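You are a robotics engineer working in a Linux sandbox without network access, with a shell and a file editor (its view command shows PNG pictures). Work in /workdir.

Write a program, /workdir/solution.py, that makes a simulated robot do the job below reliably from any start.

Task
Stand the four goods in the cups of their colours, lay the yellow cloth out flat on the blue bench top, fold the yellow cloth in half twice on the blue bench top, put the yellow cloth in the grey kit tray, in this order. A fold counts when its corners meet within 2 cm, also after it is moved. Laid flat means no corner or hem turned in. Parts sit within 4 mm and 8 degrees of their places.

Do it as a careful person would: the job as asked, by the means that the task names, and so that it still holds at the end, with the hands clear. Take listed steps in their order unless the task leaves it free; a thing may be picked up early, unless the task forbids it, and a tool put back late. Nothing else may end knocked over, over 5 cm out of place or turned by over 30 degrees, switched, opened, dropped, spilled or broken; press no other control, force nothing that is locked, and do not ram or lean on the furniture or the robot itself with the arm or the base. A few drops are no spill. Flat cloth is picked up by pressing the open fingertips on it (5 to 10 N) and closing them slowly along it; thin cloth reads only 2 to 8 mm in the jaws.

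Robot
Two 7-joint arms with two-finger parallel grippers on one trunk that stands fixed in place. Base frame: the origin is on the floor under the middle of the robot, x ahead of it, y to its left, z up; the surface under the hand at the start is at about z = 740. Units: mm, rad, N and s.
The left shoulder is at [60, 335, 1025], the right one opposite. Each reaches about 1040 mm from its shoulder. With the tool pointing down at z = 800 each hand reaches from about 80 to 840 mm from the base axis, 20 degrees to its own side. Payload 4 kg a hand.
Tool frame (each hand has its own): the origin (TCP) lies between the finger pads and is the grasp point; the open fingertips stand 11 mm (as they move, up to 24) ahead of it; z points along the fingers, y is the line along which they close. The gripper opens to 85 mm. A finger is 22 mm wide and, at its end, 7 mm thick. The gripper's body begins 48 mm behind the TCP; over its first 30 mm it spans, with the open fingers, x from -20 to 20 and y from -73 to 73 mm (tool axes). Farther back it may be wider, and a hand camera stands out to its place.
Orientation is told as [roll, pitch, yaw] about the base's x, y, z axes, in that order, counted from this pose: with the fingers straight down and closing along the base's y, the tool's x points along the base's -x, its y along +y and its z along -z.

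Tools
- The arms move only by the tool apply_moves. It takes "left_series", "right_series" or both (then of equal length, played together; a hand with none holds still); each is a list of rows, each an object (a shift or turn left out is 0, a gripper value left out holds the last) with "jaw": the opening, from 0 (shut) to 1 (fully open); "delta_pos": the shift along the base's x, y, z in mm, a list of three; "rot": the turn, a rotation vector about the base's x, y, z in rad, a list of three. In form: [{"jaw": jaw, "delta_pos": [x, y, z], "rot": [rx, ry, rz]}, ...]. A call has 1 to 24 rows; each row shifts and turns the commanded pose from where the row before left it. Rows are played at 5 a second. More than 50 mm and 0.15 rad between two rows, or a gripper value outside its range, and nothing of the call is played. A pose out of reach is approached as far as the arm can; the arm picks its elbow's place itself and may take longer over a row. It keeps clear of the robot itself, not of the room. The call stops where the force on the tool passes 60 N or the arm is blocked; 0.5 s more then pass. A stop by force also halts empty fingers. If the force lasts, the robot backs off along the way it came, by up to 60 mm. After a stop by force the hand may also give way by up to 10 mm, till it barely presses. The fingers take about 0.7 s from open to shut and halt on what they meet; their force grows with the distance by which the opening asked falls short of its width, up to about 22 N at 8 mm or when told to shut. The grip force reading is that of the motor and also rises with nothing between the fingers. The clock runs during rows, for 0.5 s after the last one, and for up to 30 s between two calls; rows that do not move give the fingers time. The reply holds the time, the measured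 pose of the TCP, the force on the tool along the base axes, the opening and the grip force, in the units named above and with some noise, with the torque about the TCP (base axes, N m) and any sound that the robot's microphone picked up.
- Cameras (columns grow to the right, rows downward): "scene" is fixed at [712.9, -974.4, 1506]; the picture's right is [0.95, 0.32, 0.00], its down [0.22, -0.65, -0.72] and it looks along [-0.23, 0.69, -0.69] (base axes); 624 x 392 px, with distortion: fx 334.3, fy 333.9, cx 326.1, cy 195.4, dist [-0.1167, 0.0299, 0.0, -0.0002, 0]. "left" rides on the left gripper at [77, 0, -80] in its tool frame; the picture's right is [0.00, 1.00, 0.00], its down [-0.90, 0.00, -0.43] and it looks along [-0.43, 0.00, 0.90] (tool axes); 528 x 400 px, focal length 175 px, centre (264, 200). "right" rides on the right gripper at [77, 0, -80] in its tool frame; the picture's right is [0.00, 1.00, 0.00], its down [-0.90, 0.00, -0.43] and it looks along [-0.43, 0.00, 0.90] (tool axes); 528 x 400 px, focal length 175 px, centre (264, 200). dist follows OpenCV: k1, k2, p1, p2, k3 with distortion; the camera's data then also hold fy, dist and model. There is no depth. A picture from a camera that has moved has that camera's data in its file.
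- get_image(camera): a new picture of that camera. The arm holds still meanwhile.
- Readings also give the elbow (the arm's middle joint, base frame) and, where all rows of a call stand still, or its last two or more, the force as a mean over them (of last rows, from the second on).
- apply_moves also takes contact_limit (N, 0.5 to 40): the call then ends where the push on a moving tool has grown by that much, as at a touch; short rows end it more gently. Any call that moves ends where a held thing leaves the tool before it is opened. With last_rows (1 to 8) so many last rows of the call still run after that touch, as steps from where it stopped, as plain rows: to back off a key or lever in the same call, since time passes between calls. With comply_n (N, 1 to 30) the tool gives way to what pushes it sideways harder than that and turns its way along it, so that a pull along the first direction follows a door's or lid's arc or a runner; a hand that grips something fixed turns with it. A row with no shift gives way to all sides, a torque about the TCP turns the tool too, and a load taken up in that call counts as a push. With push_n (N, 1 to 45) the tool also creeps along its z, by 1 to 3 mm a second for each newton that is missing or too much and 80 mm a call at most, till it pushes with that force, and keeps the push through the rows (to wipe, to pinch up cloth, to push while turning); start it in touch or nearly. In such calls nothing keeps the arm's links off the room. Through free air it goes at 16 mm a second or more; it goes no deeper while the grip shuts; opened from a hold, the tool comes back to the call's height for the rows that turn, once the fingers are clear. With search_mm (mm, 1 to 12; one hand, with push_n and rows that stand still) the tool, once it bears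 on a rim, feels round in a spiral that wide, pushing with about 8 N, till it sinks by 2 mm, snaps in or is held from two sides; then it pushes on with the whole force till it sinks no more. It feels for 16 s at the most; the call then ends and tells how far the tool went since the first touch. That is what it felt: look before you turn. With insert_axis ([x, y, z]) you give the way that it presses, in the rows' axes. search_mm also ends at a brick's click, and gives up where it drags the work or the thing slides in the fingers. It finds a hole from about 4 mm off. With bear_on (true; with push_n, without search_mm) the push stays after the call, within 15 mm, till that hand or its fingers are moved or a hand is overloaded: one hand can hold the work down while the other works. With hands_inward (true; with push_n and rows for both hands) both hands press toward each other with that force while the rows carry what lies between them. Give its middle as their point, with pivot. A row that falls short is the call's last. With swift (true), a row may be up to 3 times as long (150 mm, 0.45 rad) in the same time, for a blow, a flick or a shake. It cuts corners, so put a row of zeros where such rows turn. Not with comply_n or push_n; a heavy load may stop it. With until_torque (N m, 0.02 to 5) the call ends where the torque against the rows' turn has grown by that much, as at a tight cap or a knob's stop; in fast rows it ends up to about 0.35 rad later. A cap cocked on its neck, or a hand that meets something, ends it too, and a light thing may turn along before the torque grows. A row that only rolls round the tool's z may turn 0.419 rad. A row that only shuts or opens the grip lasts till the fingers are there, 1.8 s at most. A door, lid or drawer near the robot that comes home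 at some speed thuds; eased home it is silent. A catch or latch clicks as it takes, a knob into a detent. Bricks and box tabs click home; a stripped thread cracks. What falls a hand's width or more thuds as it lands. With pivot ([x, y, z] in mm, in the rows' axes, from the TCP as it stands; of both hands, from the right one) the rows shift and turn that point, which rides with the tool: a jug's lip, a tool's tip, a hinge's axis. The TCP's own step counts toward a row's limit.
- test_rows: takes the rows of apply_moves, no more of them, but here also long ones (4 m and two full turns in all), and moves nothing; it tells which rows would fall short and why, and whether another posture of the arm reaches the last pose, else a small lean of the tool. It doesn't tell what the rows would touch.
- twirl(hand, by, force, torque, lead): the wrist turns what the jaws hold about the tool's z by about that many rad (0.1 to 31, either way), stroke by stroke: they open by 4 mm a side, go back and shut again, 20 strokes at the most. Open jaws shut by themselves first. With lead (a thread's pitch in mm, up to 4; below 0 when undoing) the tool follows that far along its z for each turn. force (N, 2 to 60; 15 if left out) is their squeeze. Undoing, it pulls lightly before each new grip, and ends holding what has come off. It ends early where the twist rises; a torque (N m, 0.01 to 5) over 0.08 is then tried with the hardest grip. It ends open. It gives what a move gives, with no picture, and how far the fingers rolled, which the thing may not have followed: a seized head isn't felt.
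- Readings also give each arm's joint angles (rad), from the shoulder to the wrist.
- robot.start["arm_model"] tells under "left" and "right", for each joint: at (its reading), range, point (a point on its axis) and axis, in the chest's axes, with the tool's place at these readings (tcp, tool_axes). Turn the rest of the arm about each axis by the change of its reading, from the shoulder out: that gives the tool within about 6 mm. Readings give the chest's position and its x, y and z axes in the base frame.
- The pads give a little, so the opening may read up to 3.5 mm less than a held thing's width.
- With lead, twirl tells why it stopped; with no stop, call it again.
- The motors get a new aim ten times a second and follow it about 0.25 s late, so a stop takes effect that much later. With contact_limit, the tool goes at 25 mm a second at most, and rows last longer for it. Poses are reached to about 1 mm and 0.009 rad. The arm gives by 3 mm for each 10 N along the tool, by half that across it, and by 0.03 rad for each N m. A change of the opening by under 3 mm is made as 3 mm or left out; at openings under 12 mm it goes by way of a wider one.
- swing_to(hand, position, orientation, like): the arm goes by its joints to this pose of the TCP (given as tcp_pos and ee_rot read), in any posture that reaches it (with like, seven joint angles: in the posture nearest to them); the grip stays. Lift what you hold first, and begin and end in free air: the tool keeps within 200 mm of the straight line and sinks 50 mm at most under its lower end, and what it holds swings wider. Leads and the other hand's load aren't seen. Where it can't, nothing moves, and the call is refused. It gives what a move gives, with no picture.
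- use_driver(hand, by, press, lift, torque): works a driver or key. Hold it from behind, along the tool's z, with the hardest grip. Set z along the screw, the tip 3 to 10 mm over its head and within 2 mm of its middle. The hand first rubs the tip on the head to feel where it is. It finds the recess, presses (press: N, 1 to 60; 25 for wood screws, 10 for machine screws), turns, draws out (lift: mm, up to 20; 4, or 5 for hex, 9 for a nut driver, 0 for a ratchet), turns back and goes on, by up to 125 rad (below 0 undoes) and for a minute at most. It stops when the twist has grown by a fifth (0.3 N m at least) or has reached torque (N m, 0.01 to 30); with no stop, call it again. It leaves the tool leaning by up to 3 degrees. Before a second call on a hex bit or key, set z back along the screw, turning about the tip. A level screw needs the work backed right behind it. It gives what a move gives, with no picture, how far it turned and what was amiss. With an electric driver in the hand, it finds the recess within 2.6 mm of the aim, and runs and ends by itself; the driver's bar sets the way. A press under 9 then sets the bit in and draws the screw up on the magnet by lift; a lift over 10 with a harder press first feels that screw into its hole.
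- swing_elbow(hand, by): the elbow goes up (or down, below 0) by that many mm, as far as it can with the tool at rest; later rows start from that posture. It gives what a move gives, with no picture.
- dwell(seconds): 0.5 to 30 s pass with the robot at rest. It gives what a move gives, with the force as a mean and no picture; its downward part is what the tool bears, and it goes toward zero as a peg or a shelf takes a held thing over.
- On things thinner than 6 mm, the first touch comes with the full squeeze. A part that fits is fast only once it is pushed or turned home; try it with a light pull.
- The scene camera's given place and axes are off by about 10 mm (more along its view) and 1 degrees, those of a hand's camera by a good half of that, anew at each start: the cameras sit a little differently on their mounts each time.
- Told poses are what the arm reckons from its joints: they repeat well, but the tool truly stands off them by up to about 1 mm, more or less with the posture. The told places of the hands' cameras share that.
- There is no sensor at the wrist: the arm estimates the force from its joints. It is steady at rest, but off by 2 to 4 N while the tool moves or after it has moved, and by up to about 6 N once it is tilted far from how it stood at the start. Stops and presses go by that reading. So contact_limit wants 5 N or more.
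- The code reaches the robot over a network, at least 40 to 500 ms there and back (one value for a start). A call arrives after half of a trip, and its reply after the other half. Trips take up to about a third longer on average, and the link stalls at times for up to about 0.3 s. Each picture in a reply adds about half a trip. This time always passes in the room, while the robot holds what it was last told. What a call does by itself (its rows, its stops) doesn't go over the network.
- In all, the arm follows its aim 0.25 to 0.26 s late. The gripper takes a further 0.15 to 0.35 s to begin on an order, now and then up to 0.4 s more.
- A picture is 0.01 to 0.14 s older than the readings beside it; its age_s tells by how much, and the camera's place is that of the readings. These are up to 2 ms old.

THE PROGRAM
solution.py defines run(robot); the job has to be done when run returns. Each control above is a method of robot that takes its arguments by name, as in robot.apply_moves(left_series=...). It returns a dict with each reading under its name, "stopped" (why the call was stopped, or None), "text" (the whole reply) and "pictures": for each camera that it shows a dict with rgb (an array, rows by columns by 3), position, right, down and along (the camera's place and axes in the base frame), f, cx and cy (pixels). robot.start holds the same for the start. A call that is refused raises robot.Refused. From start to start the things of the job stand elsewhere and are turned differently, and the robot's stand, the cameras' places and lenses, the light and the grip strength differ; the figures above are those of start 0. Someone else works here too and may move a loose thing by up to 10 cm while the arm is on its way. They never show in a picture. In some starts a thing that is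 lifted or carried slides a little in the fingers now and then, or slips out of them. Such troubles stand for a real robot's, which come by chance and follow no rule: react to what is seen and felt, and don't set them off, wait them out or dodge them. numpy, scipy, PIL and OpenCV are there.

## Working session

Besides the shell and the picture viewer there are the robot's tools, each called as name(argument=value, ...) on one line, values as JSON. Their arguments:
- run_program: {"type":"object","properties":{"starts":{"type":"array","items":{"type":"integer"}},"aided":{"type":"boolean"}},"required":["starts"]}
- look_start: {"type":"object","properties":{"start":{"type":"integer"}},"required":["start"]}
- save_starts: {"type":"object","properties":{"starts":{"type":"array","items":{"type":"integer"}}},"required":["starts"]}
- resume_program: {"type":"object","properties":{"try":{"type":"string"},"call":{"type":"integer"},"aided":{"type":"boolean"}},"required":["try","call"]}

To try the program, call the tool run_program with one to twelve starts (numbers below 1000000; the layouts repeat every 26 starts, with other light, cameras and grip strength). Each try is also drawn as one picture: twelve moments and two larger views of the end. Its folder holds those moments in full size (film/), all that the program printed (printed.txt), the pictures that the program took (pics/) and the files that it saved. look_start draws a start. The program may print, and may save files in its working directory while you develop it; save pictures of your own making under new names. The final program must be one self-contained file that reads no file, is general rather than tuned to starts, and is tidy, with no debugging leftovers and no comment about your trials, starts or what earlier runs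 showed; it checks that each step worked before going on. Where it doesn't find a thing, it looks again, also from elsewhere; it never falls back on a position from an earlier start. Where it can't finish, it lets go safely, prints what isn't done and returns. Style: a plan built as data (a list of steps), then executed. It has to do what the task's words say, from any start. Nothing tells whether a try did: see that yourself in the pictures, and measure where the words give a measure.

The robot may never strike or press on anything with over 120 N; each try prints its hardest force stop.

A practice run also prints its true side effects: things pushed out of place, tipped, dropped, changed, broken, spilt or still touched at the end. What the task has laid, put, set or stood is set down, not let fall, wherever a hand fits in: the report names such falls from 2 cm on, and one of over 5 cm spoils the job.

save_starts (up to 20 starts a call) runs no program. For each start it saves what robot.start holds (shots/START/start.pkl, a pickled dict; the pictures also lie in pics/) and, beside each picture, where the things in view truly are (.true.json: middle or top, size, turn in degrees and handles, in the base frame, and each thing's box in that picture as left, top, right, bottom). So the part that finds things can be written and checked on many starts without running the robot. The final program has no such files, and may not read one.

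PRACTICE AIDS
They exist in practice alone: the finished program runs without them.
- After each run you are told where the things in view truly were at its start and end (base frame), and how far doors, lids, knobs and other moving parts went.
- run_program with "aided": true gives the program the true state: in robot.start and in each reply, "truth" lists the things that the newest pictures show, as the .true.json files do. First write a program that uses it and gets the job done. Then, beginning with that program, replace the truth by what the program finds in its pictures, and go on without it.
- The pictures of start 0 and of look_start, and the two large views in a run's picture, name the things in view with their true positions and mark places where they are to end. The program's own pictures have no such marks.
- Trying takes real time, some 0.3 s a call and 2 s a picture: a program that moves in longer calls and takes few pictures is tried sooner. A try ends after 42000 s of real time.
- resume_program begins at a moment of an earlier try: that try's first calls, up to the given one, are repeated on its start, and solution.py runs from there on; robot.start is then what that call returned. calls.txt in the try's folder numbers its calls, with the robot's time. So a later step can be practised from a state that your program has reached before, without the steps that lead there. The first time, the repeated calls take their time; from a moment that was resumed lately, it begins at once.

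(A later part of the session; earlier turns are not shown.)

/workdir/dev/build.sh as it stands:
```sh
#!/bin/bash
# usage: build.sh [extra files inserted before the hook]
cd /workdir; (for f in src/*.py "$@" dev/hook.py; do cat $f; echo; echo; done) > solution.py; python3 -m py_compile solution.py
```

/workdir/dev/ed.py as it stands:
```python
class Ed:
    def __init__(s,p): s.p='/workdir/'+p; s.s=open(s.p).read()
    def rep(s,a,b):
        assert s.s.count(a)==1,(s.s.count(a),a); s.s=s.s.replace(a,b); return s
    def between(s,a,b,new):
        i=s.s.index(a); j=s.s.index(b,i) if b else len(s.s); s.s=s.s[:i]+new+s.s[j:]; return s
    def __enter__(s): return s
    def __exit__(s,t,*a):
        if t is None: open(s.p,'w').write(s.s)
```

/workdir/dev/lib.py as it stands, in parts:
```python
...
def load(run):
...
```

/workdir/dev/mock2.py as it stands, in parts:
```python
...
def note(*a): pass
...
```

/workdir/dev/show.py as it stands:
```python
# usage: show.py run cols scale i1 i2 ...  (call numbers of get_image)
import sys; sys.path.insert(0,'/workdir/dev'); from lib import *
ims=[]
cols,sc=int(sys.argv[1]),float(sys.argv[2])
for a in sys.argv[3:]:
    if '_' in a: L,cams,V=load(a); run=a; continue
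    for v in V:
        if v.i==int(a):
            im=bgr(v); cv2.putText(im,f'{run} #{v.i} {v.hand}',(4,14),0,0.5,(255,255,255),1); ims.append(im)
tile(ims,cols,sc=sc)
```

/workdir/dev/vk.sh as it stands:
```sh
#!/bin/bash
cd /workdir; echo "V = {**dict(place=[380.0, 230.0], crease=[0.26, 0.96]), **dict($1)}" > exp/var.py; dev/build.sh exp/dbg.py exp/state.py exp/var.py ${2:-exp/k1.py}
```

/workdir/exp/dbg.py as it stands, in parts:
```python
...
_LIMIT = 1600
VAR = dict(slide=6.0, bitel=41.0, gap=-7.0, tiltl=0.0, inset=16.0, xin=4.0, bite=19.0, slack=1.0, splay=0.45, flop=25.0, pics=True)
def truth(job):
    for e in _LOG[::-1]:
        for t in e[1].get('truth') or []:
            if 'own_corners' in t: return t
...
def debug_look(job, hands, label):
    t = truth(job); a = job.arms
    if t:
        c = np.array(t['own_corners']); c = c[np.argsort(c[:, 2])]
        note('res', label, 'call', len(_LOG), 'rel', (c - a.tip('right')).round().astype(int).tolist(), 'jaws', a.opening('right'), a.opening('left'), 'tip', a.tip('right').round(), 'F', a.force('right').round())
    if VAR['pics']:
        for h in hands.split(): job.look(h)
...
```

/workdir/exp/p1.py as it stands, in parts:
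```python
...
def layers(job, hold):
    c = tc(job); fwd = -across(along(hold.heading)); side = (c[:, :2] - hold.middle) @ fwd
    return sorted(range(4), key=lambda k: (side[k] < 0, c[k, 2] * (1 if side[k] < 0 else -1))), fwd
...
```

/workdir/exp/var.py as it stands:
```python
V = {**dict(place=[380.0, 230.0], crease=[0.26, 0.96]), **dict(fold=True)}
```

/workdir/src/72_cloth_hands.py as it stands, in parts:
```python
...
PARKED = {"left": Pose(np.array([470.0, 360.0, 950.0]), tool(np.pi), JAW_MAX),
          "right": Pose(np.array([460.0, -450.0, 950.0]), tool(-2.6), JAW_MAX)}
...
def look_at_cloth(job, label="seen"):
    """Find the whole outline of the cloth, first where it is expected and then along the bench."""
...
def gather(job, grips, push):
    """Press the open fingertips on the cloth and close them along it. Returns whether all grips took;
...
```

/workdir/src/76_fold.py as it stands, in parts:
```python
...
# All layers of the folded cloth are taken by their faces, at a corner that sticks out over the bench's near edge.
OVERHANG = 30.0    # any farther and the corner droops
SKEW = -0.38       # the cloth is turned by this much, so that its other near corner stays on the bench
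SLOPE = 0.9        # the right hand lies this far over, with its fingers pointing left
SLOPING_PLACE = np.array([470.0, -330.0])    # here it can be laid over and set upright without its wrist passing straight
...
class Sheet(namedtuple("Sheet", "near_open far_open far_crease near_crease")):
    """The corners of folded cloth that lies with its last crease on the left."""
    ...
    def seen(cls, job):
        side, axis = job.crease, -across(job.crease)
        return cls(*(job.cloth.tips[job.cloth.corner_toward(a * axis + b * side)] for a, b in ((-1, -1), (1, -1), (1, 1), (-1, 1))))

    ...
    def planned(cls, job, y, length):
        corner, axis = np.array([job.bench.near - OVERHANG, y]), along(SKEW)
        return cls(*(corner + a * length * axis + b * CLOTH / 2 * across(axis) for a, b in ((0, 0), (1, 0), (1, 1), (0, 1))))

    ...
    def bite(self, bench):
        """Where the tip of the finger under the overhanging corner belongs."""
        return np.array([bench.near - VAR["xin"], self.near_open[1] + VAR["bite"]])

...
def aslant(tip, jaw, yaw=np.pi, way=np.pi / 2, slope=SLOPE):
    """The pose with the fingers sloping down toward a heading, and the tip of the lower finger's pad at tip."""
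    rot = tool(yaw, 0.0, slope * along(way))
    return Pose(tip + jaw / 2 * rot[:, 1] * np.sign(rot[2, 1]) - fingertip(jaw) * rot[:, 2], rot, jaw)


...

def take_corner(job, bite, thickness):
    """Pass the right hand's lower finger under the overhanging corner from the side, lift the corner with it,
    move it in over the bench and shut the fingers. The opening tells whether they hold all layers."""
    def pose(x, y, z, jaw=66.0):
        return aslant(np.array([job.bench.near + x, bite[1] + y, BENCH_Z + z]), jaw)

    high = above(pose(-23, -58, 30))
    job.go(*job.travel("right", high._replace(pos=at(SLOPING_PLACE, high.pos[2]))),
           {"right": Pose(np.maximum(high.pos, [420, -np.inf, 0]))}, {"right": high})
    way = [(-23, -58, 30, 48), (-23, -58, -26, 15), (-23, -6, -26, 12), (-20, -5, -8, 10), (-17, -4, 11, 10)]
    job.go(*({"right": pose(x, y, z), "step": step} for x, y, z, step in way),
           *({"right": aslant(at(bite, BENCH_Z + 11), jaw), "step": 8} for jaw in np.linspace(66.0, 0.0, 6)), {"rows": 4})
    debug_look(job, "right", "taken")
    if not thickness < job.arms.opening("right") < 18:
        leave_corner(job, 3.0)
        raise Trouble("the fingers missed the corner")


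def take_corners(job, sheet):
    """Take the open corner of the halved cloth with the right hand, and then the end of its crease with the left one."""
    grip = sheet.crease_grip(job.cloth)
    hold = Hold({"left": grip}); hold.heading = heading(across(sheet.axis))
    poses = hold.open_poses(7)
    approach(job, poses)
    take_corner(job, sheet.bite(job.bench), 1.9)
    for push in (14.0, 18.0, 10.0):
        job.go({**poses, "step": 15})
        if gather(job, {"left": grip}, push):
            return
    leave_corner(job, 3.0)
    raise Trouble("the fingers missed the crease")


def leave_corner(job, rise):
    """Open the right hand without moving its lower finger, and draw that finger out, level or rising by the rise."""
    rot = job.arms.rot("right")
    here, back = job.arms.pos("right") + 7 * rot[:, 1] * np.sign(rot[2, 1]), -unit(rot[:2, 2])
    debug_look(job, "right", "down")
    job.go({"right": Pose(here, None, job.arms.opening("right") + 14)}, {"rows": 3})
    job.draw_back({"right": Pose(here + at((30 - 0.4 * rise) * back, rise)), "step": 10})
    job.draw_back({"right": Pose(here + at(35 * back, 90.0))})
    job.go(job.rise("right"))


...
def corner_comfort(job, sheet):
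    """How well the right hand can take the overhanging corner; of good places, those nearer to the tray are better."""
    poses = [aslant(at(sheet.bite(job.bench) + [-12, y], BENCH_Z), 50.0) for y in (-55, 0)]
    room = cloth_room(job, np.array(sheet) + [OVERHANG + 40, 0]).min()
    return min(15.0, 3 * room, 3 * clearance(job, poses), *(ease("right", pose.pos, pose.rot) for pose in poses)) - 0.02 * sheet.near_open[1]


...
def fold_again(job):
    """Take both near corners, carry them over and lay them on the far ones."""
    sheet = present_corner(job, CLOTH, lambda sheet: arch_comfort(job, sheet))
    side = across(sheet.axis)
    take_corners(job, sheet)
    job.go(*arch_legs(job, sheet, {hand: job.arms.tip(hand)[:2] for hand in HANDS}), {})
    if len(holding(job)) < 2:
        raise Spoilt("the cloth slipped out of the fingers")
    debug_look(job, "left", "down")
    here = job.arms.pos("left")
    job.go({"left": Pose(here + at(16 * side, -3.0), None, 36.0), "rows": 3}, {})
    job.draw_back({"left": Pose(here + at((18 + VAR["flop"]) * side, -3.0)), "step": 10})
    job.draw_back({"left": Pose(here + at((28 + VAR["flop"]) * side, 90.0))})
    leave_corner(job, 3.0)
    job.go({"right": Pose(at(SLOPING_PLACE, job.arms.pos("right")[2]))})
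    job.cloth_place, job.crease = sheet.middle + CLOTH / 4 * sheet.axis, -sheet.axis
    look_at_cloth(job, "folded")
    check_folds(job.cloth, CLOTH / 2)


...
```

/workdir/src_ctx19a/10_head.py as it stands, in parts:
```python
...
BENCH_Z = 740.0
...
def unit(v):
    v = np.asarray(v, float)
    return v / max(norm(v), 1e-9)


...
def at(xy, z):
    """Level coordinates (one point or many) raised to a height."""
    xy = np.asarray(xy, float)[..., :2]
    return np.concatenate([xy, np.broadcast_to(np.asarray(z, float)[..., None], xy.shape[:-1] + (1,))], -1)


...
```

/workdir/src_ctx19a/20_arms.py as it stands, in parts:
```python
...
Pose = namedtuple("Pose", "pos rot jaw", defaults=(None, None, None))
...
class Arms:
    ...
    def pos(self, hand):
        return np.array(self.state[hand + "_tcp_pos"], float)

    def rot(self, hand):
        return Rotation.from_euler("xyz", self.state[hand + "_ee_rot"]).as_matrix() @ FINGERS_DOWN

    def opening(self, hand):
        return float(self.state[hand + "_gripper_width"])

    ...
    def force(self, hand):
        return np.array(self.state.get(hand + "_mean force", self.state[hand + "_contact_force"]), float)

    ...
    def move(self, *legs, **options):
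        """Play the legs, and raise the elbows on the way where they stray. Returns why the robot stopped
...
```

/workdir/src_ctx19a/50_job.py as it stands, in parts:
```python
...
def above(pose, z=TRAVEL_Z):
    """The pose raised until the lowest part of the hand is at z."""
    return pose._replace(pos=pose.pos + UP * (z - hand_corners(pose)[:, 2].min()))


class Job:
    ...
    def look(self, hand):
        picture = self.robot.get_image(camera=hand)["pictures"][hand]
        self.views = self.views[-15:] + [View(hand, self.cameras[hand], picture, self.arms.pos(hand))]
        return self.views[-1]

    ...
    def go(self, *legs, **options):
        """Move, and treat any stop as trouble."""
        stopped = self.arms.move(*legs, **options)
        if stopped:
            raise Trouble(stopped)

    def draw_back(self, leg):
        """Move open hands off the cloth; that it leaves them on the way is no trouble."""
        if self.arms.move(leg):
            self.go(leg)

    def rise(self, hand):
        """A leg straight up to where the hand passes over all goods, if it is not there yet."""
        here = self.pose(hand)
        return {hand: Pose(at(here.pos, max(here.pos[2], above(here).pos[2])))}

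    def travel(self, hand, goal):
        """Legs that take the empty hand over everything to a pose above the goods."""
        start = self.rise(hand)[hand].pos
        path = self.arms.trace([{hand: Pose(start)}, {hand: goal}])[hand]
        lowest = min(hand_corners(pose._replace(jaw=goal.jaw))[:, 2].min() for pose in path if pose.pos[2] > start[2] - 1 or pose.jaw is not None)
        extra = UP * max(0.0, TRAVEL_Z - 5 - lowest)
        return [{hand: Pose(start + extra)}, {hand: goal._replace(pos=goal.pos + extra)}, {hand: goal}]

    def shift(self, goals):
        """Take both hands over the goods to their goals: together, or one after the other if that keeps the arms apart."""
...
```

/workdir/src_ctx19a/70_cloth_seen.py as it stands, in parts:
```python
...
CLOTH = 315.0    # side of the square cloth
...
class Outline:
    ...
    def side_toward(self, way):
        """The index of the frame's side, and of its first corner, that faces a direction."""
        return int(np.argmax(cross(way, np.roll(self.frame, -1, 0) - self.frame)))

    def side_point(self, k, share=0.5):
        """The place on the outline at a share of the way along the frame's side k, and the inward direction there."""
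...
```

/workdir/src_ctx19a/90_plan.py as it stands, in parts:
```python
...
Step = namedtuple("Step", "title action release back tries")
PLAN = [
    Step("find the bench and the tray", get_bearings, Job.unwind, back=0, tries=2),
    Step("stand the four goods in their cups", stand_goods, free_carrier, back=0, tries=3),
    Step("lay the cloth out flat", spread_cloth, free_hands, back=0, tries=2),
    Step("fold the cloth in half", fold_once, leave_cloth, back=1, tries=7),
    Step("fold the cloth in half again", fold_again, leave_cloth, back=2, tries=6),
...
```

View /workdir/view/a.png

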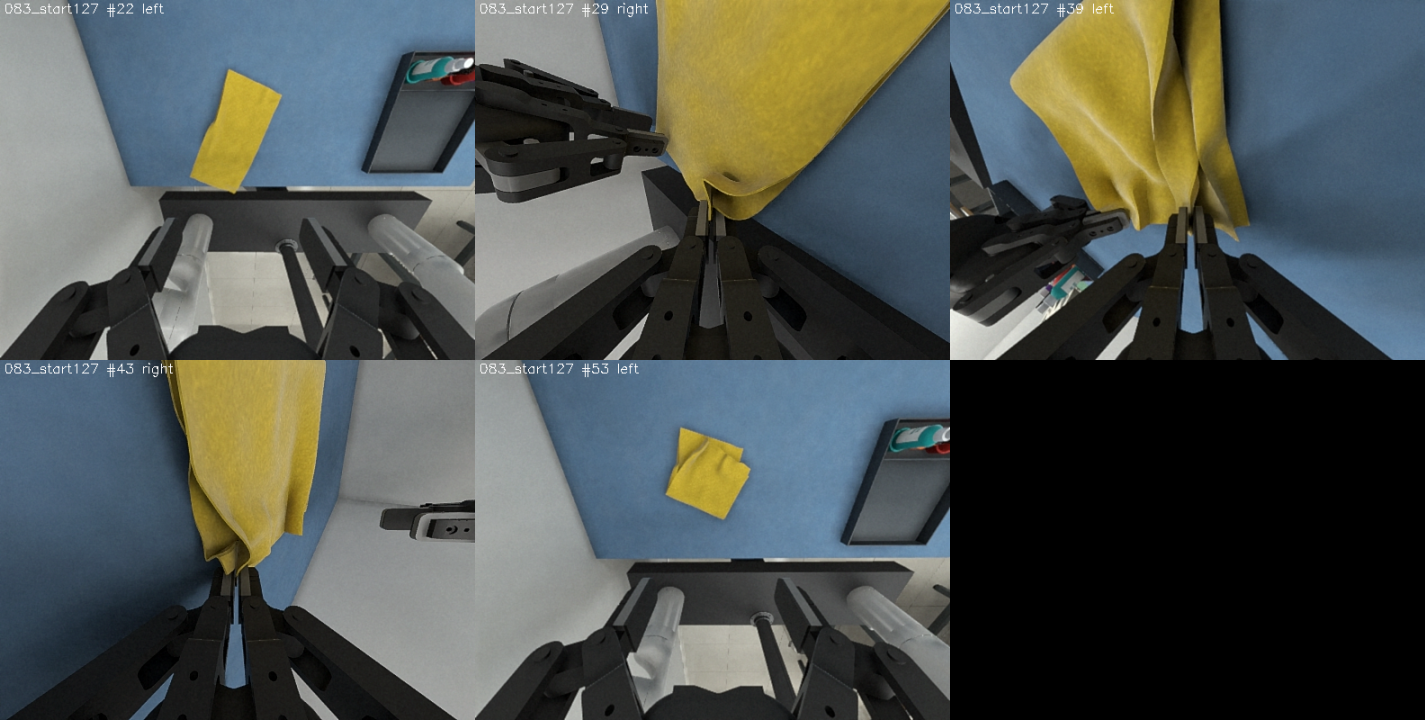

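```bash
cd /workdir && diff src_ctx19a/76_fold.py src/76_fold.py | grep '^<' | cut -c1-200 | sed -n 1,90p; grep -h "res taken" runs/079_start*/dbg.txt | cut -c1-170
```

```text
< # Both layers of the folded cloth are taken by their faces, at a corner that sticks out over the bench's near edge.
< # How the cloth lies for that: its length, how far the corner sticks out (any farther and it droops),
< # by how much the cloth is turned, so that the other near corner stays on the bench, and how deep the fingers take it.
< Offer = namedtuple("Offer", "length overhang skew bite")
< HALVED = Offer(CLOTH, 28.0, -0.26, 21.0)
< QUARTERED = Offer(CLOTH / 2, 33.0, -0.5, 26.0)
< # The way of the hand into the tray: distance from its end, height over the floor, share of the tilt for hanging.
< DESCENT = [(215, 255, 1.0), (210, 205, 1.0), (150, 175, 1.0), (90, 125, 0.9), (40, 70, 0.6), (12, 30, 0.2), (0, 11, 0.0)]
<     def planned(cls, job, y, offer):
<         corner, axis = np.array([job.bench.near - offer.overhang, y]), along(offer.skew)
<         return cls(*(corner + a * offer.length * axis + b * CLOTH / 2 * across(axis) for a, b in ((0, 0), (1, 0), (1, 1), (0, 1))))
<     def bite(self, bench, offer):
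<         x = bench.near - 16
<         return np.array([x, self.near_open[1] + (x - self.near_open[0]) * np.tan(heading(self.axis)) + offer.bite])
<     def crease_grip(self, bench, outline=None):
<         side = across(self.axis)
<         point = self.near_crease + max(16.0, (bench.near + 9 - self.near_crease[0]) / self.axis[0]) * self.axis
<         return Grip(point + (16 - VAR["bitel"]) * side, heading(self.axis) + np.pi, 32.0, -16 * side)
< def check_folds(outline, length):
<     if excess.max() > 16 or excess.min() < -25 or outline.corner_gaps.max() > 17:
< def present_corner(job, offer, comfort):
<     goal = max((Sheet.planned(job, y, offer) for y in np.arange(0.0, 260, 10)), key=comfort)
<         check_folds(job.cloth, offer.length)
<         angle, shift = wrap(offer.skew - heading(sheet.axis)), goal.near_open - sheet.near_open
<         debug("present", angle, shift, comfort(goal))
<         elif abs(shift[0]) > 4 or abs(shift[1]) > 15:
<             return sheet
< def take_corner(job, bite):
<     """Pass the right hand's lower finger under the overhanging corner from the side, and shut the fingers on it."""
<     tip = at(bite, BENCH_Z)
<     beside, before, under = (aslant(tip + [-7, y, z], VAR["w"]) for y, z in ((-55, 30), (-55, -VAR["deep"]), (-3, -VAR["deep"])))
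<     high = above(beside)
<     job.go({"right": beside}, {"right": before, "step": 15}, {"right": under, "step": 12},
<            {"right": aslant(tip + [-4, -2, -8], VAR["w"]), "step": 10},
<            *({"right": aslant(tip + 2 * UP, jaw), "step": 8} for jaw in np.linspace(VAR["w"] - 10, 0.0, 5)), {"rows": 4})
<     if "right" not in holding(job):
<     trips = {}
<                      "right": aslant(right, 0.0, np.pi - rolled * (np.pi - 2 * skew), np.pi / 2 + 2 * rolled * skew), "step": 20})
< def corner_comfort(job, sheet, offer):
<     poses = [aslant(at(sheet.bite(job.bench, offer) + [0, y], BENCH_Z), 50.0) for y in (-55, 0)]
<     room = cloth_room(job, np.array(sheet) + [offer.overhang + 40, 0]).min()
<     grip = sheet.crease_grip(job.bench)
<     legs = arch_legs(job, sheet, {"left": grip.xy + grip.draw, "right": sheet.bite(job.bench, HALVED)})
<     poses = [leg[hand] for leg in legs for hand in HANDS]
<     return min(corner_comfort(job, sheet, HALVED), 3 * clearance(job, poses), *(ease(hand, *leg[hand][:2]) + 30 for leg in legs for hand in HANDS))
<     sheet = present_corner(job, HALVED, lambda sheet: arch_comfort(job, sheet))
<     if not pinch(job, Hold({"left": sheet.crease_grip(job.bench, job.cloth)})):
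<         raise Trouble("the fingers missed the crease")
<     take_corner(job, sheet.bite(job.bench, HALVED))
< def stow_legs(job, sheet, yaw):
<     """The legs on which the right hand lifts the folded cloth by its corner and lays it in the tray with its axis at the yaw."""
<     tip, by = sheet.bite(job.bench, QUARTERED), yaw - heading(sheet.axis)
<     diagonal, length = unit(sheet.far_crease - tip), norm(sheet.far_crease - tip)
<     end = job.tray.point(CLOTH_BAY, 0) + turned(tip - sheet.middle + [0, 12], by)
<     way = [(tip + ahead * diagonal, BENCH_Z + height, tilt, 0.0, slope)
<            for ahead, height, tilt, slope in ((15, 40, 0.7, SLOPE), (70, 130, 1.4, 0.75), (130, length + 60, 1.2, VAR["tray"]))]
<     way += [(end + back * length / 195 * turned(diagonal, by), TRAY_FLOOR_Z + height, tilt, by, VAR["tray"]) for back, height, tilt in DESCENT]
<     return [{"right": reaching("right", at(xy, z), np.pi + angle, 0.0,
<                                turned(slope * along(np.pi / 2) - VAR["tilt"] * tilt * diagonal, angle)), "step": 25}
<             for xy, z, tilt, angle, slope in way]
< 
< 
< def stow_comfort(job, legs):
<     poses = [leg["right"] for leg in legs]
<     return min(roll_room("right", poses), 3 * clearance(job, poses[3:]) + 30, *(ease("right", pose.pos, pose.rot) for pose in poses))
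<     sheet = present_corner(job, QUARTERED, lambda sheet: corner_comfort(job, sheet, QUARTERED))
<     quarter = job.tray.yaw - np.pi / 2 * np.round(job.tray.yaw / (np.pi / 2))
<     legs = max((stow_legs(job, sheet, quarter + k * np.pi / 2) for k in (0, 2, 1, -1)), key=lambda legs: min(stow_comfort(job, legs), 0))
<     debug("stow comfort", stow_comfort(job, legs))
<     take_corner(job, sheet.bite(job.bench, QUARTERED))
## res taken call 263 rel [[296, -96, -2], [297, -94, 8], [-2, -18, 14], [1, -21, 17]] jaws 2.40 2.40 tip [351.  38. 743.] F [-0.  0.  3.]
## res taken call 310 rel [[7, -21, 16], [12, -24, 18], [1, -23, 19], [14, -27, 21]] jaws 2.80 85.20 tip [349.  16. 742.] F [-0.  0.  2.]
## res taken call 626 rel [[299, -79, -2], [15, -7, 5], [292, -82, 6], [-6, -24, 19]] jaws 2.40 2.00 tip [350.  40. 743.] F [-0.  4.  5.]
## res taken call 675 rel [[12, -24, 12], [11, -18, 15], [14, -6, 20], [0, -25, 20]] jaws 1.60 85.20 tip [350.  18. 743.] F [-2.  2.  5.]
## res taken call 307 rel [[300, -86, -4], [294, -82, -2], [12, -14, 11], [7, -25, 20]] jaws 2.90 1.60 tip [201. 220. 745.] F [-1.  1.  4.]
## res taken call 580 rel [[287, -84, -2], [285, -84, 2], [-14, -14, 11], [-4, -17, 14]] jaws 2.60 1.60 tip [201. 218. 743.] F [-0. -3. -1.]
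## res taken call 626 rel [[-6, -15, 11], [3, -20, 13], [1, -21, 16], [-8, -21, 18]] jaws 4.50 85.10 tip [202. 219. 745.] F [-1.  1.  4.]
## res taken call 295 rel [[298, -80, 0], [297, -84, 2], [-2, -20, 16], [3, -22, 19]] jaws 2.90 1.90 tip [300. 115. 741.] F [0. 2. 3.]
## res taken call 471 rel [[298, -86, -1], [-5, -7, 5], [0, -19, 15], [291, -69, 19]] jaws 2.60 2.60 tip [299. 118. 742.] F [-0. -0.  3.]
## res taken call 309 rel [[302, -85, -1], [3, -11, 9], [298, -81, 9], [-3, -19, 16]] jaws 2.30 2.30 tip [200. 217. 742.] F [-1.  2.  3.]
## res taken call 359 rel [[-2, -24, 17], [8, -22, 17], [0, -24, 18], [-1, -25, 18]] jaws 3.30 85.10 tip [201. 221. 745.] F [-1.  2.  4.]
## res taken call 239 rel [[290, -90, 2], [298, -89, 4], [-4, -17, 13], [-2, -19, 16]] jaws 2.40 2.00 tip [400.  16. 742.] F [0. 1. 6.]
## res taken call 291 rel [[-2, -11, 8], [-1, -17, 11], [-6, -25, 18], [-7, -23, 19]] jaws 4.00 84.70 tip [400.  17. 745.] F [-1.  2.  5.]
## res taken call 264 rel [[300, -85, -1], [296, -83, 11], [-1, -16, 12], [0, -20, 17]] jaws 2.60 2.60 tip [300. 116. 742.] F [-3. -0.  1.]
## res taken call 413 rel [[305, -90, -2], [300, -87, -2], [0, -14, 12], [10, -21, 18]] jaws 2.60 2.60 tip [299. 120. 743.] F [-2.  1.  3.]
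## res taken call 466 rel [[8, -12, 8], [3, -12, 10], [-7, -22, 17], [-2, -21, 18]] jaws 4.50 85.10 tip [299. 116. 743.] F [-1.  0.  3.]
## res taken call 302 rel [[301, -87, -1], [293, -88, -1], [2, -7, 4], [-4, -21, 17]] jaws 2.80 2.40 tip [400.  38. 742.] F [0. 1. 2.]
## res taken call 351 rel [[-3, -18, 13], [4, -21, 16], [7, -24, 17], [11, -21, 18]] jaws 4.10 85.30 tip [400.  16. 743.] F [ 2. -2.  4.]
## res taken call 699 rel [[292, -89, 1], [293, -89, 6], [-3, -12, 8], [2, -19, 15]] jaws 2.40 2.40 tip [400.  38. 745.] F [ 0. -1.  5.]
## res taken call 740 rel [[-2, -13, 10], [1, -17, 10], [0, -20, 14], [3, -25, 20]] jaws 4.10 85.30 tip [400.  15. 744.] F [-0. -2.  5.]
## res taken call 221 rel [[294, -91, 7], [300, -81, 7], [-3, -15, 11], [-3, -21, 17]] jaws 2.20 1.90 tip [349.  86. 741.] F [1. 3. 3.]
## res taken call 273 rel [[4, -22, 15], [-3, -22, 16], [10, -27, 20], [2, -25, 20]] jaws 3.30 85.10 tip [349.  17. 745.] F [-0.  2.  7.]
## res taken call 416 rel [[298, -91, -2], [299, -92, 1], [-4, -18, 14], [-3, -20, 17]] jaws 2.30 1.60 tip [200. 240. 743.] F [ 2. -3.  0.]
## res taken call 473 rel [[5, -20, 17], [10, -21, 17], [10, -23, 18], [7, -24, 21]] jaws 2.80 85.10 tip [199. 218. 742.] F [ 1. -2.  1.]
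## res taken call 640 rel [[300, -89, 1], [293, -91, 3], [-1, -15, 11], [-4, -21, 17]] jaws 2.30 2.10 tip [199. 239. 742.] F [ 1. -2.  2.]
## res taken call 690 rel [[-1, -17, 13], [1, -20, 15], [-8, -22, 18], [-4, -20, 18]] jaws 3.70 85.10 tip [200. 218. 746.] F [-1. -1.  4.]
```

```bash
cd /workdir && cat > exp/k2.py <<'E'
VAR.update(V)
_EXTRA = dict(cloth_place=np.array(V['place']), missed_folds=0, crease=np.array(V['crease']), load=None, upset=set(), overhang=False)
def corners(job, label):
    c = np.array(truth(job)['own_corners']); c = c[c[:, 0] < job.bench.near + 80]
    note('C', label, (c - [job.bench.near, 0, 740]).round().astype(int).tolist(), 'F', job.arms.force('right').round(), job.arms.opening('right'))
def experiment(job):
    look_at_cloth(job); job.crease = job.cloth.side_point(job.cloth.side_toward(-job.crease))[1]
    job.shift(PARKED)
    sheet = Sheet.seen(job); note('near_open', sheet.near_open - [job.bench.near, 0])
    first = True
    for hd, slope, way in V['ways']:
        def pose(x, y, z, jaw=66.0):
            return aslant(np.array([job.bench.near + x, sheet.near_open[1] + y, BENCH_Z + z]), jaw, np.pi + hd, np.pi / 2 + hd, slope)
        high = above(pose(way[0][0], -40, 30))
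        if first:
            job.go(*job.travel("right", high._replace(pos=at(SLOPING_PLACE, high.pos[2]))), {"right": Pose(np.maximum(high.pos, [420, -np.inf, 0]))}, {"right": high})
        first = False
        job.go({'right': pose(way[0][0], -40, 30)}, {'right': pose(way[0][0], -40, way[0][2]), 'step': 15}); job.look('right'); corners(job, 'start')
        for p in way:
            job.go({'right': pose(*p), 'step': 10}); corners(job, p)
        for jaws in ((53, 40, 26), (13, 0, 0, 0, 0)):
            job.go(*({'right': pose(*way[-1], jaw)} for jaw in jaws)); corners(job, jaws[-1])
        job.look('right')
        job.go(*({'right': pose(*way[-1], jaw)} for jaw in (15, 30, 45, 45)))
        job.arms.move({'right': pose(way[0][0] - 3, way[0][1], way[0][2], 45), 'step': 10}, {'right': pose(way[0][0] - 3, -40, way[0][2], 45), 'step': 12}); corners(job, 'left')
PLAN[:] = [Step('exp', experiment, lambda job: None, 0, 1)]
E
dev/vk.sh "ways=[(0,.9,[(-21,16,-24),(-20,18,-17),(-15,19,-13),(-15,19,-6)]), (-.2,.9,[(-15,17,-24),(-15,19,-14),(-15,19,-6)]), (0,.9,[(-23,16,-26),(-20,17,-8),(-16,19,2)])]" exp/k2.py
```

```text
(no output)
```

resume_program(try="079_start127", call=420, aided=true)

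```text
start 127: the program ran to its end; ended at 934 s after 40 calls; force stops 0; side effects: none; picture: runs/084_start127/film.png
truly, at the start (base frame, mm): teal spray bottle middle [598.0, -187.0, 794.0], turned 101.0 degrees; orange keyboard brush middle [448.0, 2.0, 779.0], turned -44.0 degrees; red air blower middle [463.0, -69.0, 796.0], turned 69.0 degrees; purple swab tube middle [518.0, 19.0, 786.0], turned -38.0 degrees; yellow cloth middle [469.0, 121.0, 763.0], its own corners [[434.0, 86.0, 741.0], [513.0, 37.0, 741.0], [440.0, 61.0, 777.0], [493.0, 231.0, 741.0]], 21% lying open; blue bench top top [505.0, -5.0, 740.0], turned -90.0 degrees; grey kit tray top [379.0, -295.0, 744.0], turned -90.0 degrees; grey kit tray middle [415.0, -295.0, 755.0], turned -90.0 degrees
truly, at the end (base frame, mm): teal spray bottle middle [521.0, -216.0, 798.0], turned 100.0 degrees; orange keyboard brush middle [521.0, -264.0, 783.0], turned 3.0 degrees; red air blower middle [522.0, -319.0, 800.0], turned 49.0 degrees; purple swab tube middle [521.0, -377.0, 790.0], turned -81.0 degrees; yellow cloth middle [354.0, 237.0, 743.0], its own corners [[186.0, 204.0, 728.0], [492.0, 134.0, 741.0], [492.0, 133.0, 743.0], [189.0, 200.0, 733.0]], 48% lying open; blue bench top top [505.0, -5.0, 740.0], turned -90.0 degrees; grey kit tray top [379.0, -295.0, 744.0], turned -90.0 degrees
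```

```bash
cd /workdir && grep -E "^##|reach|block|stop" runs/084_start127/dbg.txt | cut -c1-200; grep get_image runs/084_start127/dbg.txt | cut -d' ' -f1 | tr '\n' ' '
```

```text
## state of 079_start127 [0]
## seen call 6 [[191, 204, 738], [498, 134, 741], [498, 133, 743], [196, 202, 741]] [315, 2, 310, 6, 315, 310] open 0.48 top 764.00 err 315/315
## near_open [-26.18 201.26]
## C start [[-24, 204, -2], [-19, 202, 1]] F [1. 0. 1.] 65.90
## C (-21, 16, -24) [[-24, 204, -2], [-19, 202, 1]] F [0. 0. 0.] 65.90
## C (-20, 18, -17) [[-24, 204, -2], [-19, 202, 1]] F [ 1.  1. -0.] 65.90
## C (-15, 19, -13) [[-24, 206, 7], [-19, 203, 8]] F [-1.  2.  0.] 65.90
## C (-15, 19, -6) [[-21, 208, 16], [-17, 205, 17]] F [0. 2. 0.] 65.90
## C 26 [[-23, 210, 11], [-18, 204, 14]] F [1. 2. 1.] 26.00
## C 0 [[-25, 210, 4], [-23, 207, 8]] F [0. 1. 4.] 2.40
## C left [[-27, 206, -6], [-24, 202, -2]] F [0. 1. 0.] 44.80
## C start [[-27, 206, -6], [-24, 202, -2]] F [0. 0. 0.] 65.90
## C (-15, 17, -24) [[-27, 206, -6], [-24, 202, -2]] F [ 2. -1. -1.] 65.90
## C (-15, 19, -14) [[-27, 209, 1], [-24, 204, 4]] F [ 1. -1. -1.] 65.90
## C (-15, 19, -6) [[-27, 208, 12], [-22, 204, 14]] F [ 0. -1. -0.] 65.90
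## C 26 [[-27, 213, 8], [-24, 205, 13]] F [1. 1. 1.] 25.60
## C 0 [[-28, 213, 8], [-24, 206, 14]] F [1. 3. 7.] 2.40
## C left [[-28, 204, -11], [-25, 199, -5]] F [ 0.  0. -1.] 44.80
## C start [[-28, 204, -11], [-25, 199, -5]] F [-1.  1.  2.] 65.70
## C (-23, 16, -26) [[-28, 204, -11], [-25, 199, -5]] F [ 1. -0.  0.] 65.70
## C (-20, 17, -8) [[-31, 205, 7], [-25, 199, 11]] F [ 0.  0. -0.] 65.70
## C (-16, 19, 2) [[-27, 208, 22], [-21, 203, 27]] F [ 0. -1. -1.] 65.70
## C 26 [[-27, 207, 22], [-21, 204, 26]] F [0. 1. 0.] 26.00
## C 0 [[-30, 205, 13], [-25, 201, 17]] F [0. 0. 2.] 2.80
## C left [[-29, 204, -12], [-26, 200, -7]] F [-0.  1.  1.] 44.80
## Done: exp.
2 4 6 11 18 22 28 32 38 
```

```bash
cd /workdir && cat > /tmp/q.py <<'E'
import re,glob,ast,numpy as np,pickle
for d in sorted(glob.glob('/workdir/runs/079_start*')):
    near=pickle.load(open(d+'/job.pkl','rb'))['bench'][0]
    last=None
    for l in open(d+'/dbg.txt'):
        m=re.match(r'## (turned|folded|seen) call (\d+) (\[\[.*?\]\])',l)
        if m: last=np.array(ast.literal_eval(m[3]))
        m=re.match(r'## res taken call (\d+) rel (\[\[.*?\]\]) jaws (\S+) \S+ tip \[(.*?)\]',l)
        if m:
            tip=np.array(m[4].split(),float); c=np.array(ast.literal_eval(m[2]))+tip
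            b=last[last[:,0]<near+60]; c=c[c[:,0]<near+60]
            print(d[-3:],m[1],'near %.0f'%near,'before x',np.sort(b[:,0]-near).round().astype(int),'z',np.sort(b[:,2]-740),'after',np.sort(c[:,0]-near).round().astype(int),'jaw',m[3])
E
python3 /tmp/q.py
```

```text
118 263 near 365 before x [-21 -20] z [-7 -1] after [-16 -13] jaw 2.40
118 310 near 365 before x [-23 -21 -18 -18] z [-3  6  7  9] after [-15  -9  -4  -2] jaw 2.80
118 626 near 365 before x [-22  -8] z [-13   2] after [-21   0] jaw 2.40
118 675 near 365 before x [-24 -11  -9   2] z [-2  6 14 21] after [-15  -4  -3  -1] jaw 1.60
120 307 near 217 before x [-23 -16] z [-13   7] after [-9 -4] jaw 2.90
120 580 near 217 before x [-29 -27] z [-15   3] after [-30 -20] jaw 2.60
120 626 near 217 before x [-26 -19 -17 -13] z [-8 -3 -2  5] after [-23 -21 -14 -12] jaw 4.50
121 295 near 316 before x [-24 -19] z [-1 10] after [-18 -13] jaw 2.90
121 471 near 316 before x [-22 -19] z [-7 -2] after [-22 -17] jaw 2.60
122 309 near 216 before x [-25 -15] z [-4  3] after [-19 -13] jaw 2.30
122 359 near 216 before x [-25 -24 -23 -17] z [-10   1   1   9] after [-17 -16 -15  -7] jaw 3.30
123 239 near 416 before x [-24 -22] z [-4 -2] after [-20 -18] jaw 2.40
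123 291 near 416 before x [-29 -28 -23 -22] z [ 0  1  7 10] after [-23 -22 -18 -17] jaw 4.00
124 264 near 315 before x [-21 -20] z [-1  8] after [-16 -15] jaw 2.60
124 413 near 315 before x [-20 -13] z [-1  0] after [-16  -6] jaw 2.60
124 466 near 315 before x [-29 -27 -18 -17] z [-16  -7   2  10] after [-23 -18 -13  -8] jaw 4.50
125 302 near 416 before x [-25 -19] z [-7  1] after [-20 -14] jaw 2.80
125 351 near 416 before x [-25 -19 -17 -13] z [-5 -4  5 11] after [-19 -12  -9  -5] jaw 4.10
125 699 near 416 before x [-24 -17] z [-2 -2] after [-19 -14] jaw 2.40
125 740 near 416 before x [-22 -21 -20 -19] z [-2  9 10 13] after [-18 -16 -15 -13] jaw 4.10
126 221 near 365 before x [-25 -22] z [-6  2] after [-19 -19] jaw 2.20
126 273 near 365 before x [-25 -24 -21 -14] z [-2  0  1 10] after [-19 -14 -12  -6] jaw 3.30
140 416 near 215 before x [-21 -20] z [-13  -7] after [-19 -18] jaw 2.30
140 473 near 215 before x [-21 -19 -19 -15] z [-6  3  8 15] after [-11  -9  -6  -6] jaw 2.80
140 640 near 215 before x [-22 -20] z [-4 -3] after [-20 -17] jaw 2.30
140 690 near 215 before x [-28 -24 -21 -20] z [-2 -2 -1  6] after [-23 -19 -16 -14] jaw 3.70
```

```bash
cd /workdir && cat > /tmp/e.py <<'E'
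import sys; sys.path.insert(0,'dev')
from ed import Ed
with Ed('src/76_fold.py') as e:
    e.rep('OVERHANG = 30.0    # any farther and the corner droops\nSKEW = -0.38       #','OVERHANG = {CLOTH: 29.0, CLOTH / 2: 33.0}    # by the length of the cloth; any farther and the corner droops\nSKEW = -0.38    #')
    e.rep('job.bench.near - OVERHANG, y','job.bench.near - OVERHANG[length], y')
    e.rep('[OVERHANG + 40, 0]','[70, 0]')
    e.rep('bench.near - VAR["xin"]','bench.near - 15')
    e.between('def take_corner(job, bite, thickness):','    debug_look(job, "right", "taken")','''def take_corner(job, bite, thickness):
    """Pass the right hand's lower finger under the overhanging corner from the side, raise it and shut the fingers.
    The opening tells whether they hold all layers."""
    def pose(x, y, z, jaw=66.0):
        return aslant(at(bite + [x, y], BENCH_Z + z), jaw)

    high = above(pose(-7, -58, 30))
    job.go(*job.travel("right", high._replace(pos=at(SLOPING_PLACE, high.pos[2]))),
           {"right": Pose(np.maximum(high.pos, [420, -np.inf, 0]))}, {"right": high})
    way = [(-7, -58, 30, 48), (-7, -58, -26, 15), (-7, -3, -26, 12), (-5, -1, -17, 10), (0, 0, -12, 10)]
    job.go(*({"right": pose(x, y, z), "step": step} for x, y, z, step in way),
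           *({"right": pose(0, 0, -3, jaw), "step": 10} for jaw in np.linspace(66.0, 0.0, 6)), {"rows": 4})
''')
    e.between('''    here = job.arms.pos("left")
    job.go({"left": Pose(here + at(16''','''    leave_corner(job, 3.0)
    job.go({"right": Pose(at(SLOPING''','''    here = loosen(job, "left")
    job.draw_back({"left": Pose(here + at(VAR["flop"] * side, VAR["flopz"])), "step": 10})
    job.draw_back({"left": Pose(here + at((10 + VAR["flop"]) * side, 90.0))})
''')
    e.between('def leave_corner(job, rise):','    job.draw_back({"right": Pose(here + at((30','''def loosen(job, hand):
    """Open a sloping hand a little, without moving its lower finger. Returns where the hand is then."""
    closing = job.arms.rot(hand)[:, 1]
    here = job.arms.pos(hand) + 7 * closing * np.sign(closing[2])
    job.go({hand: Pose(here, None, job.arms.opening(hand) + 14)}, {"rows": 3})
    return here


def leave_corner(job, rise):
    """Open the right hand and draw its lower finger out, level or rising by the rise."""
    debug_look(job, "right", "down")
    here, back = loosen(job, "right"), -unit(job.arms.rot("right")[:2, 2])
''')
    e.rep('for push in (14.0, 18.0, 10.0):','for push in VAR["pushes"]:')
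    e.rep('''        if gather(job, {"left": grip}, push):
            return''','''        if gather(job, {"left": grip}, push):
            debug_look(job, "left", "pinched")
            return''')
with Ed('exp/dbg.py') as e:
    e.rep('xin=4.0, ','flopz=-2.0, pushes=(9.0, 14.0, 18.0), ')
    e.rep('flop=25.0','flop=45.0')
E
python3 /tmp/e.py; dev/vk.sh "fold=True, bitel=21., gap=7., tiltl=0.1" exp/g2.py; grep -n "splay" src/72_cloth_hands.py | head
```

```text
4:# The hand leans away from the other one by the splay.
5:Grip = namedtuple("Grip", "xy yaw opening draw splay", defaults=(np.zeros(2), 0.0))
32:def reaching(hand, tip, yaw, jaw=0.0, splay=np.zeros(2), level=False):
40:        rot = tool(yaw, 0.0, splay + lean * outward)
155:                               -SIDE[hand] * grip.splay * along(stop.heading), level=stop.height < 28)
163:                               -SIDE[hand] * grip.splay * along(self.heading), level=True)
277:        hold = Hold({hand: Grip(job.arms.tip(hand)[:2], yaw_of(job.arms.rot(hand)), 0.0, splay=0.15) for hand in hands})
```

resume_program(try="079_start127", call=420, aided=true)

```text
start 127: the program ran to its end; ended at 1008 s after 75 calls; force stops 0; side effects: none; picture: runs/085_start127/film.png
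truly, at the start (base frame, mm): teal spray bottle middle [598.0, -187.0, 794.0], turned 101.0 degrees; orange keyboard brush middle [448.0, 2.0, 779.0], turned -44.0 degrees; red air blower middle [463.0, -69.0, 796.0], turned 69.0 degrees; purple swab tube middle [518.0, 19.0, 786.0], turned -38.0 degrees; yellow cloth middle [469.0, 121.0, 763.0], its own corners [[434.0, 86.0, 741.0], [513.0, 37.0, 741.0], [440.0, 61.0, 777.0], [493.0, 231.0, 741.0]], 21% lying open; blue bench top top [505.0, -5.0, 740.0], turned -90.0 degrees; grey kit tray top [379.0, -295.0, 744.0], turned -90.0 degrees; grey kit tray middle [415.0, -295.0, 755.0], turned -90.0 degrees
truly, at the end (base frame, mm): teal spray bottle middle [521.0, -216.0, 798.0], turned 100.0 degrees; orange keyboard brush middle [521.0, -264.0, 783.0], turned 3.0 degrees; red air blower middle [522.0, -319.0, 800.0], turned 49.0 degrees; purple swab tube middle [521.0, -377.0, 790.0], turned -81.0 degrees; yellow cloth middle [358.0, 212.0, 743.0], its own corners [[186.0, 200.0, 736.0], [478.0, 90.0, 741.0], [477.0, 89.0, 743.0], [193.0, 195.0, 739.0]], 49% lying open; blue bench top top [505.0, -5.0, 740.0], turned -90.0 degrees; grey kit tray top [379.0, -295.0, 744.0], turned -90.0 degrees; grey kit tray middle [415.0, -295.0, 755.0], turned -90.0 degrees; red scrap tray middle [485.0, -770.0, 754.0], turned -90.0 degrees
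```

```bash
cd /workdir && cat > dev/rr.sh <<'E'
#!/bin/bash
# summary + pictures of a resumed fold run: rr.sh NNN [cols] [scale]
cd /workdir; d=$(ls -d runs/$1_start*); grep -E "^##|pinched|size\?|block|stop" $d/dbg.txt | grep -v "state of" | cut -c1-190
n=$(grep -E "^## (res|folded|stowed)" $d/dbg.txt | sed -E 's/.*call ([0-9]+).*/\1/' | tr '\n' ' ')
python3 dev/show.py ${2:-4} ${3:-0.7} $(basename $d) $n
E
chmod +x dev/rr.sh; dev/rr.sh 085
```

```text
## seen call 6 [[191, 204, 738], [498, 134, 741], [498, 133, 743], [196, 202, 741]] [315, 2, 310, 6, 315, 310] open 0.48 top 764.00 err 315/315
    size? 0.47 [-13.73   0.7   -1.54   0.65] [5.33 4.16 0.78 8.51] 7.20
## turned call 13 [[215, 208, 746], [506, 89, 741], [506, 87, 743], [220, 205, 746]] [314, 3, 309, 6, 315, 309] open 0.49 top 763.00 err 315/315
    size? 0.48 [-12.65   0.19   1.19   1.24] [7.72 4.36 0.94 7.13] 6.70
## turned call 22 [[187, 204, 737], [481, 86, 741], [481, 85, 743], [192, 201, 740]] [317, 2, 311, 7, 317, 311] open 0.49 top 764.00 err 317/317
    size? 0.48 [-12.76   0.38  -1.38   2.26] [6.86 5.09 0.47 6.43] 7.60
## res taken call 28 rel [[282, -137, -1], [282, -138, 1], [-8, -22, 15], [-2, -24, 19]] jaws 2.80 27.60 tip [199. 223. 742.] F [0. 1. 7.]
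    pinched [0.0] [743]
    pinched [0.0] [743]
    pinched [0.0] [743]
## res down call 41 rel [[279, -133, -1], [278, -134, 1], [-8, -22, 15], [-2, -25, 19]] jaws 2.80 50.00 tip [199. 223. 742.] F [0. 1. 7.]
## Could not exp: the fingers missed the crease.
## Not done: exp.
```

View /workdir/view/a.png

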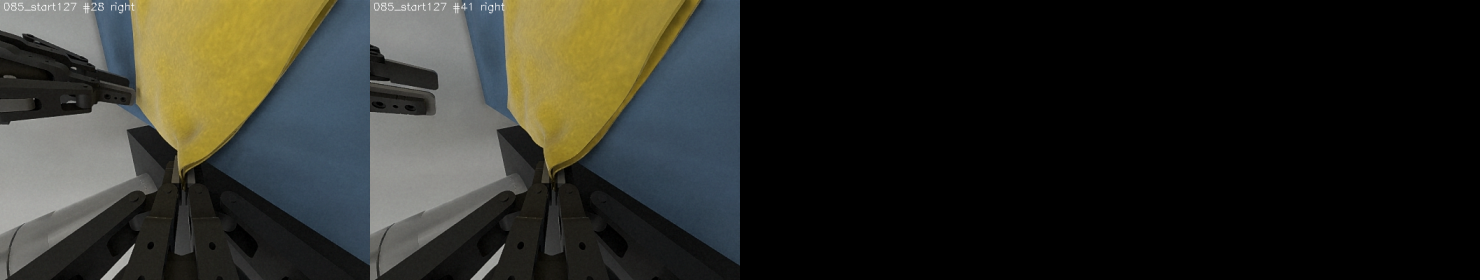

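```bash
cd /workdir; sed -i 's/pose(0, 0, -3, jaw)/pose(0, 0, 3, jaw)/' src/76_fold.py; dev/vk.sh "fold=True, bitel=41., gap=-7., tiltl=0.0, pushes=(14.,18.,10.)" exp/g2.py
```

```text
(no output)
```

resume_program(try="079_start127", call=420, aided=true)

```text
start 127: the program ran to its end; ended at 1091 s after 119 calls; force stops 0; side effects: none; picture: runs/086_start127/film.png
truly, at the start (base frame, mm): teal spray bottle middle [598.0, -187.0, 794.0], turned 101.0 degrees; orange keyboard brush middle [448.0, 2.0, 779.0], turned -44.0 degrees; red air blower middle [463.0, -69.0, 796.0], turned 69.0 degrees; purple swab tube middle [518.0, 19.0, 786.0], turned -38.0 degrees; yellow cloth middle [469.0, 121.0, 763.0], its own corners [[434.0, 86.0, 741.0], [513.0, 37.0, 741.0], [440.0, 61.0, 777.0], [493.0, 231.0, 741.0]], 21% lying open; blue bench top top [505.0, -5.0, 740.0], turned -90.0 degrees; grey kit tray top [379.0, -295.0, 744.0], turned -90.0 degrees; grey kit tray middle [415.0, -295.0, 755.0], turned -90.0 degrees
truly, at the end (base frame, mm): teal spray bottle middle [521.0, -216.0, 798.0], turned 100.0 degrees; orange keyboard brush middle [521.0, -264.0, 783.0], turned 3.0 degrees; red air blower middle [522.0, -319.0, 800.0], turned 49.0 degrees; purple swab tube middle [521.0, -377.0, 790.0], turned -81.0 degrees; yellow cloth middle [292.0, 235.0, 746.0], its own corners [[199.0, 195.0, 743.0], [201.0, 193.0, 741.0], [200.0, 191.0, 743.0], [203.0, 208.0, 745.0]], 24% lying open; blue bench top top [505.0, -5.0, 740.0], turned -90.0 degrees; grey kit tray top [379.0, -295.0, 744.0], turned -90.0 degrees; grey kit tray middle [415.0, -295.0, 755.0], turned -90.0 degrees; red scrap tray middle [485.0, -770.0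, 754.0], turned -90.0 degrees
```

```bash
cd /workdir && dev/rr.sh 086 | tail -n +7
```

```text
## res taken call 29 rel [[280, -138, -3], [280, -139, -1], [-6, -20, 16], [4, -23, 19]] jaws 2.40 33.60 tip [201. 220. 744.] F [-1.  1.  3.]
    pinched [7.1] [744]
## res pinched call 32 rel [[278, -135, -3], [279, -136, -1], [-6, -21, 16], [4, -23, 19]] jaws 2.40 7.10 tip [201. 220. 744.] F [-1.  1.  3.]
## res down call 40 rel [[-5, -22, -12], [-5, -24, -10], [-5, -21, 15], [-21, -15, 18]] jaws 2.40 3.60 tip [483. 107. 753.] F [ 1. -1.  0.]
## res down call 44 rel [[-5, -22, -12], [-5, -24, -10], [-5, -21, 15], [-21, -15, 18]] jaws 2.40 17.60 tip [483. 107. 753.] F [ 1. -1.  0.]
## folded call 52 [[473, 83, 743], [478, 85, 741], [478, 83, 743], [460, 86, 748]] [6, 3, 19, 14, 5, 19] open 0.24 top 773.00 err 19/18
    size? 0.24 [-8.67 -4.12  1.01  8.31] [3.3  5.38 6.59 4.57] 6.05
    size? 0.24 [-8.67 -4.12  1.01  8.31] [3.3  5.38 6.59 4.57] 6.05
## turned call 59 [[315, 199, 743], [318, 194, 741], [317, 194, 742], [319, 214, 745]] [6, 1, 20, 16, 5, 20] open 0.24 top 772.00 err 20/20
    size? 0.24 [-5.64 -5.41  2.36  8.25] [6.53 7.64 4.11 1.88] 7.14
## turned call 72 [[190, 202, 738], [192, 197, 733], [190, 197, 736], [193, 217, 743]] [7, 4, 21, 16, 5, 22] open 0.24 top 772.00 err 22/20
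    size? 0.24 [-5.87 -2.23  5.47  9.49] [11.35  9.02  4.35  1.2 ] 7.27
## turned call 81 [[199, 200, 741], [200, 194, 738], [199, 194, 739], [202, 213, 745]] [7, 1, 20, 14, 6, 20] open 0.24 top 772.00 err 20/19
    size? 0.24 [-7.55  0.6   4.53 10.14] [5.83 9.97 3.7  0.76] 7.83
## res taken call 91 rel [[8, -15, 12], [12, -29, 13], [13, -32, 17], [6, -31, 24]] jaws 1.30 85.30 tip [200. 221. 743.] F [-0.  1.  2.]
## res down call 92 rel [[8, -15, 12], [12, -29, 13], [13, -32, 17], [6, -31, 24]] jaws 1.30 85.30 tip [200. 221. 743.] F [-0.  1.  2.]
## Could not exp: the fingers missed the corner.
## Not done: exp.
```

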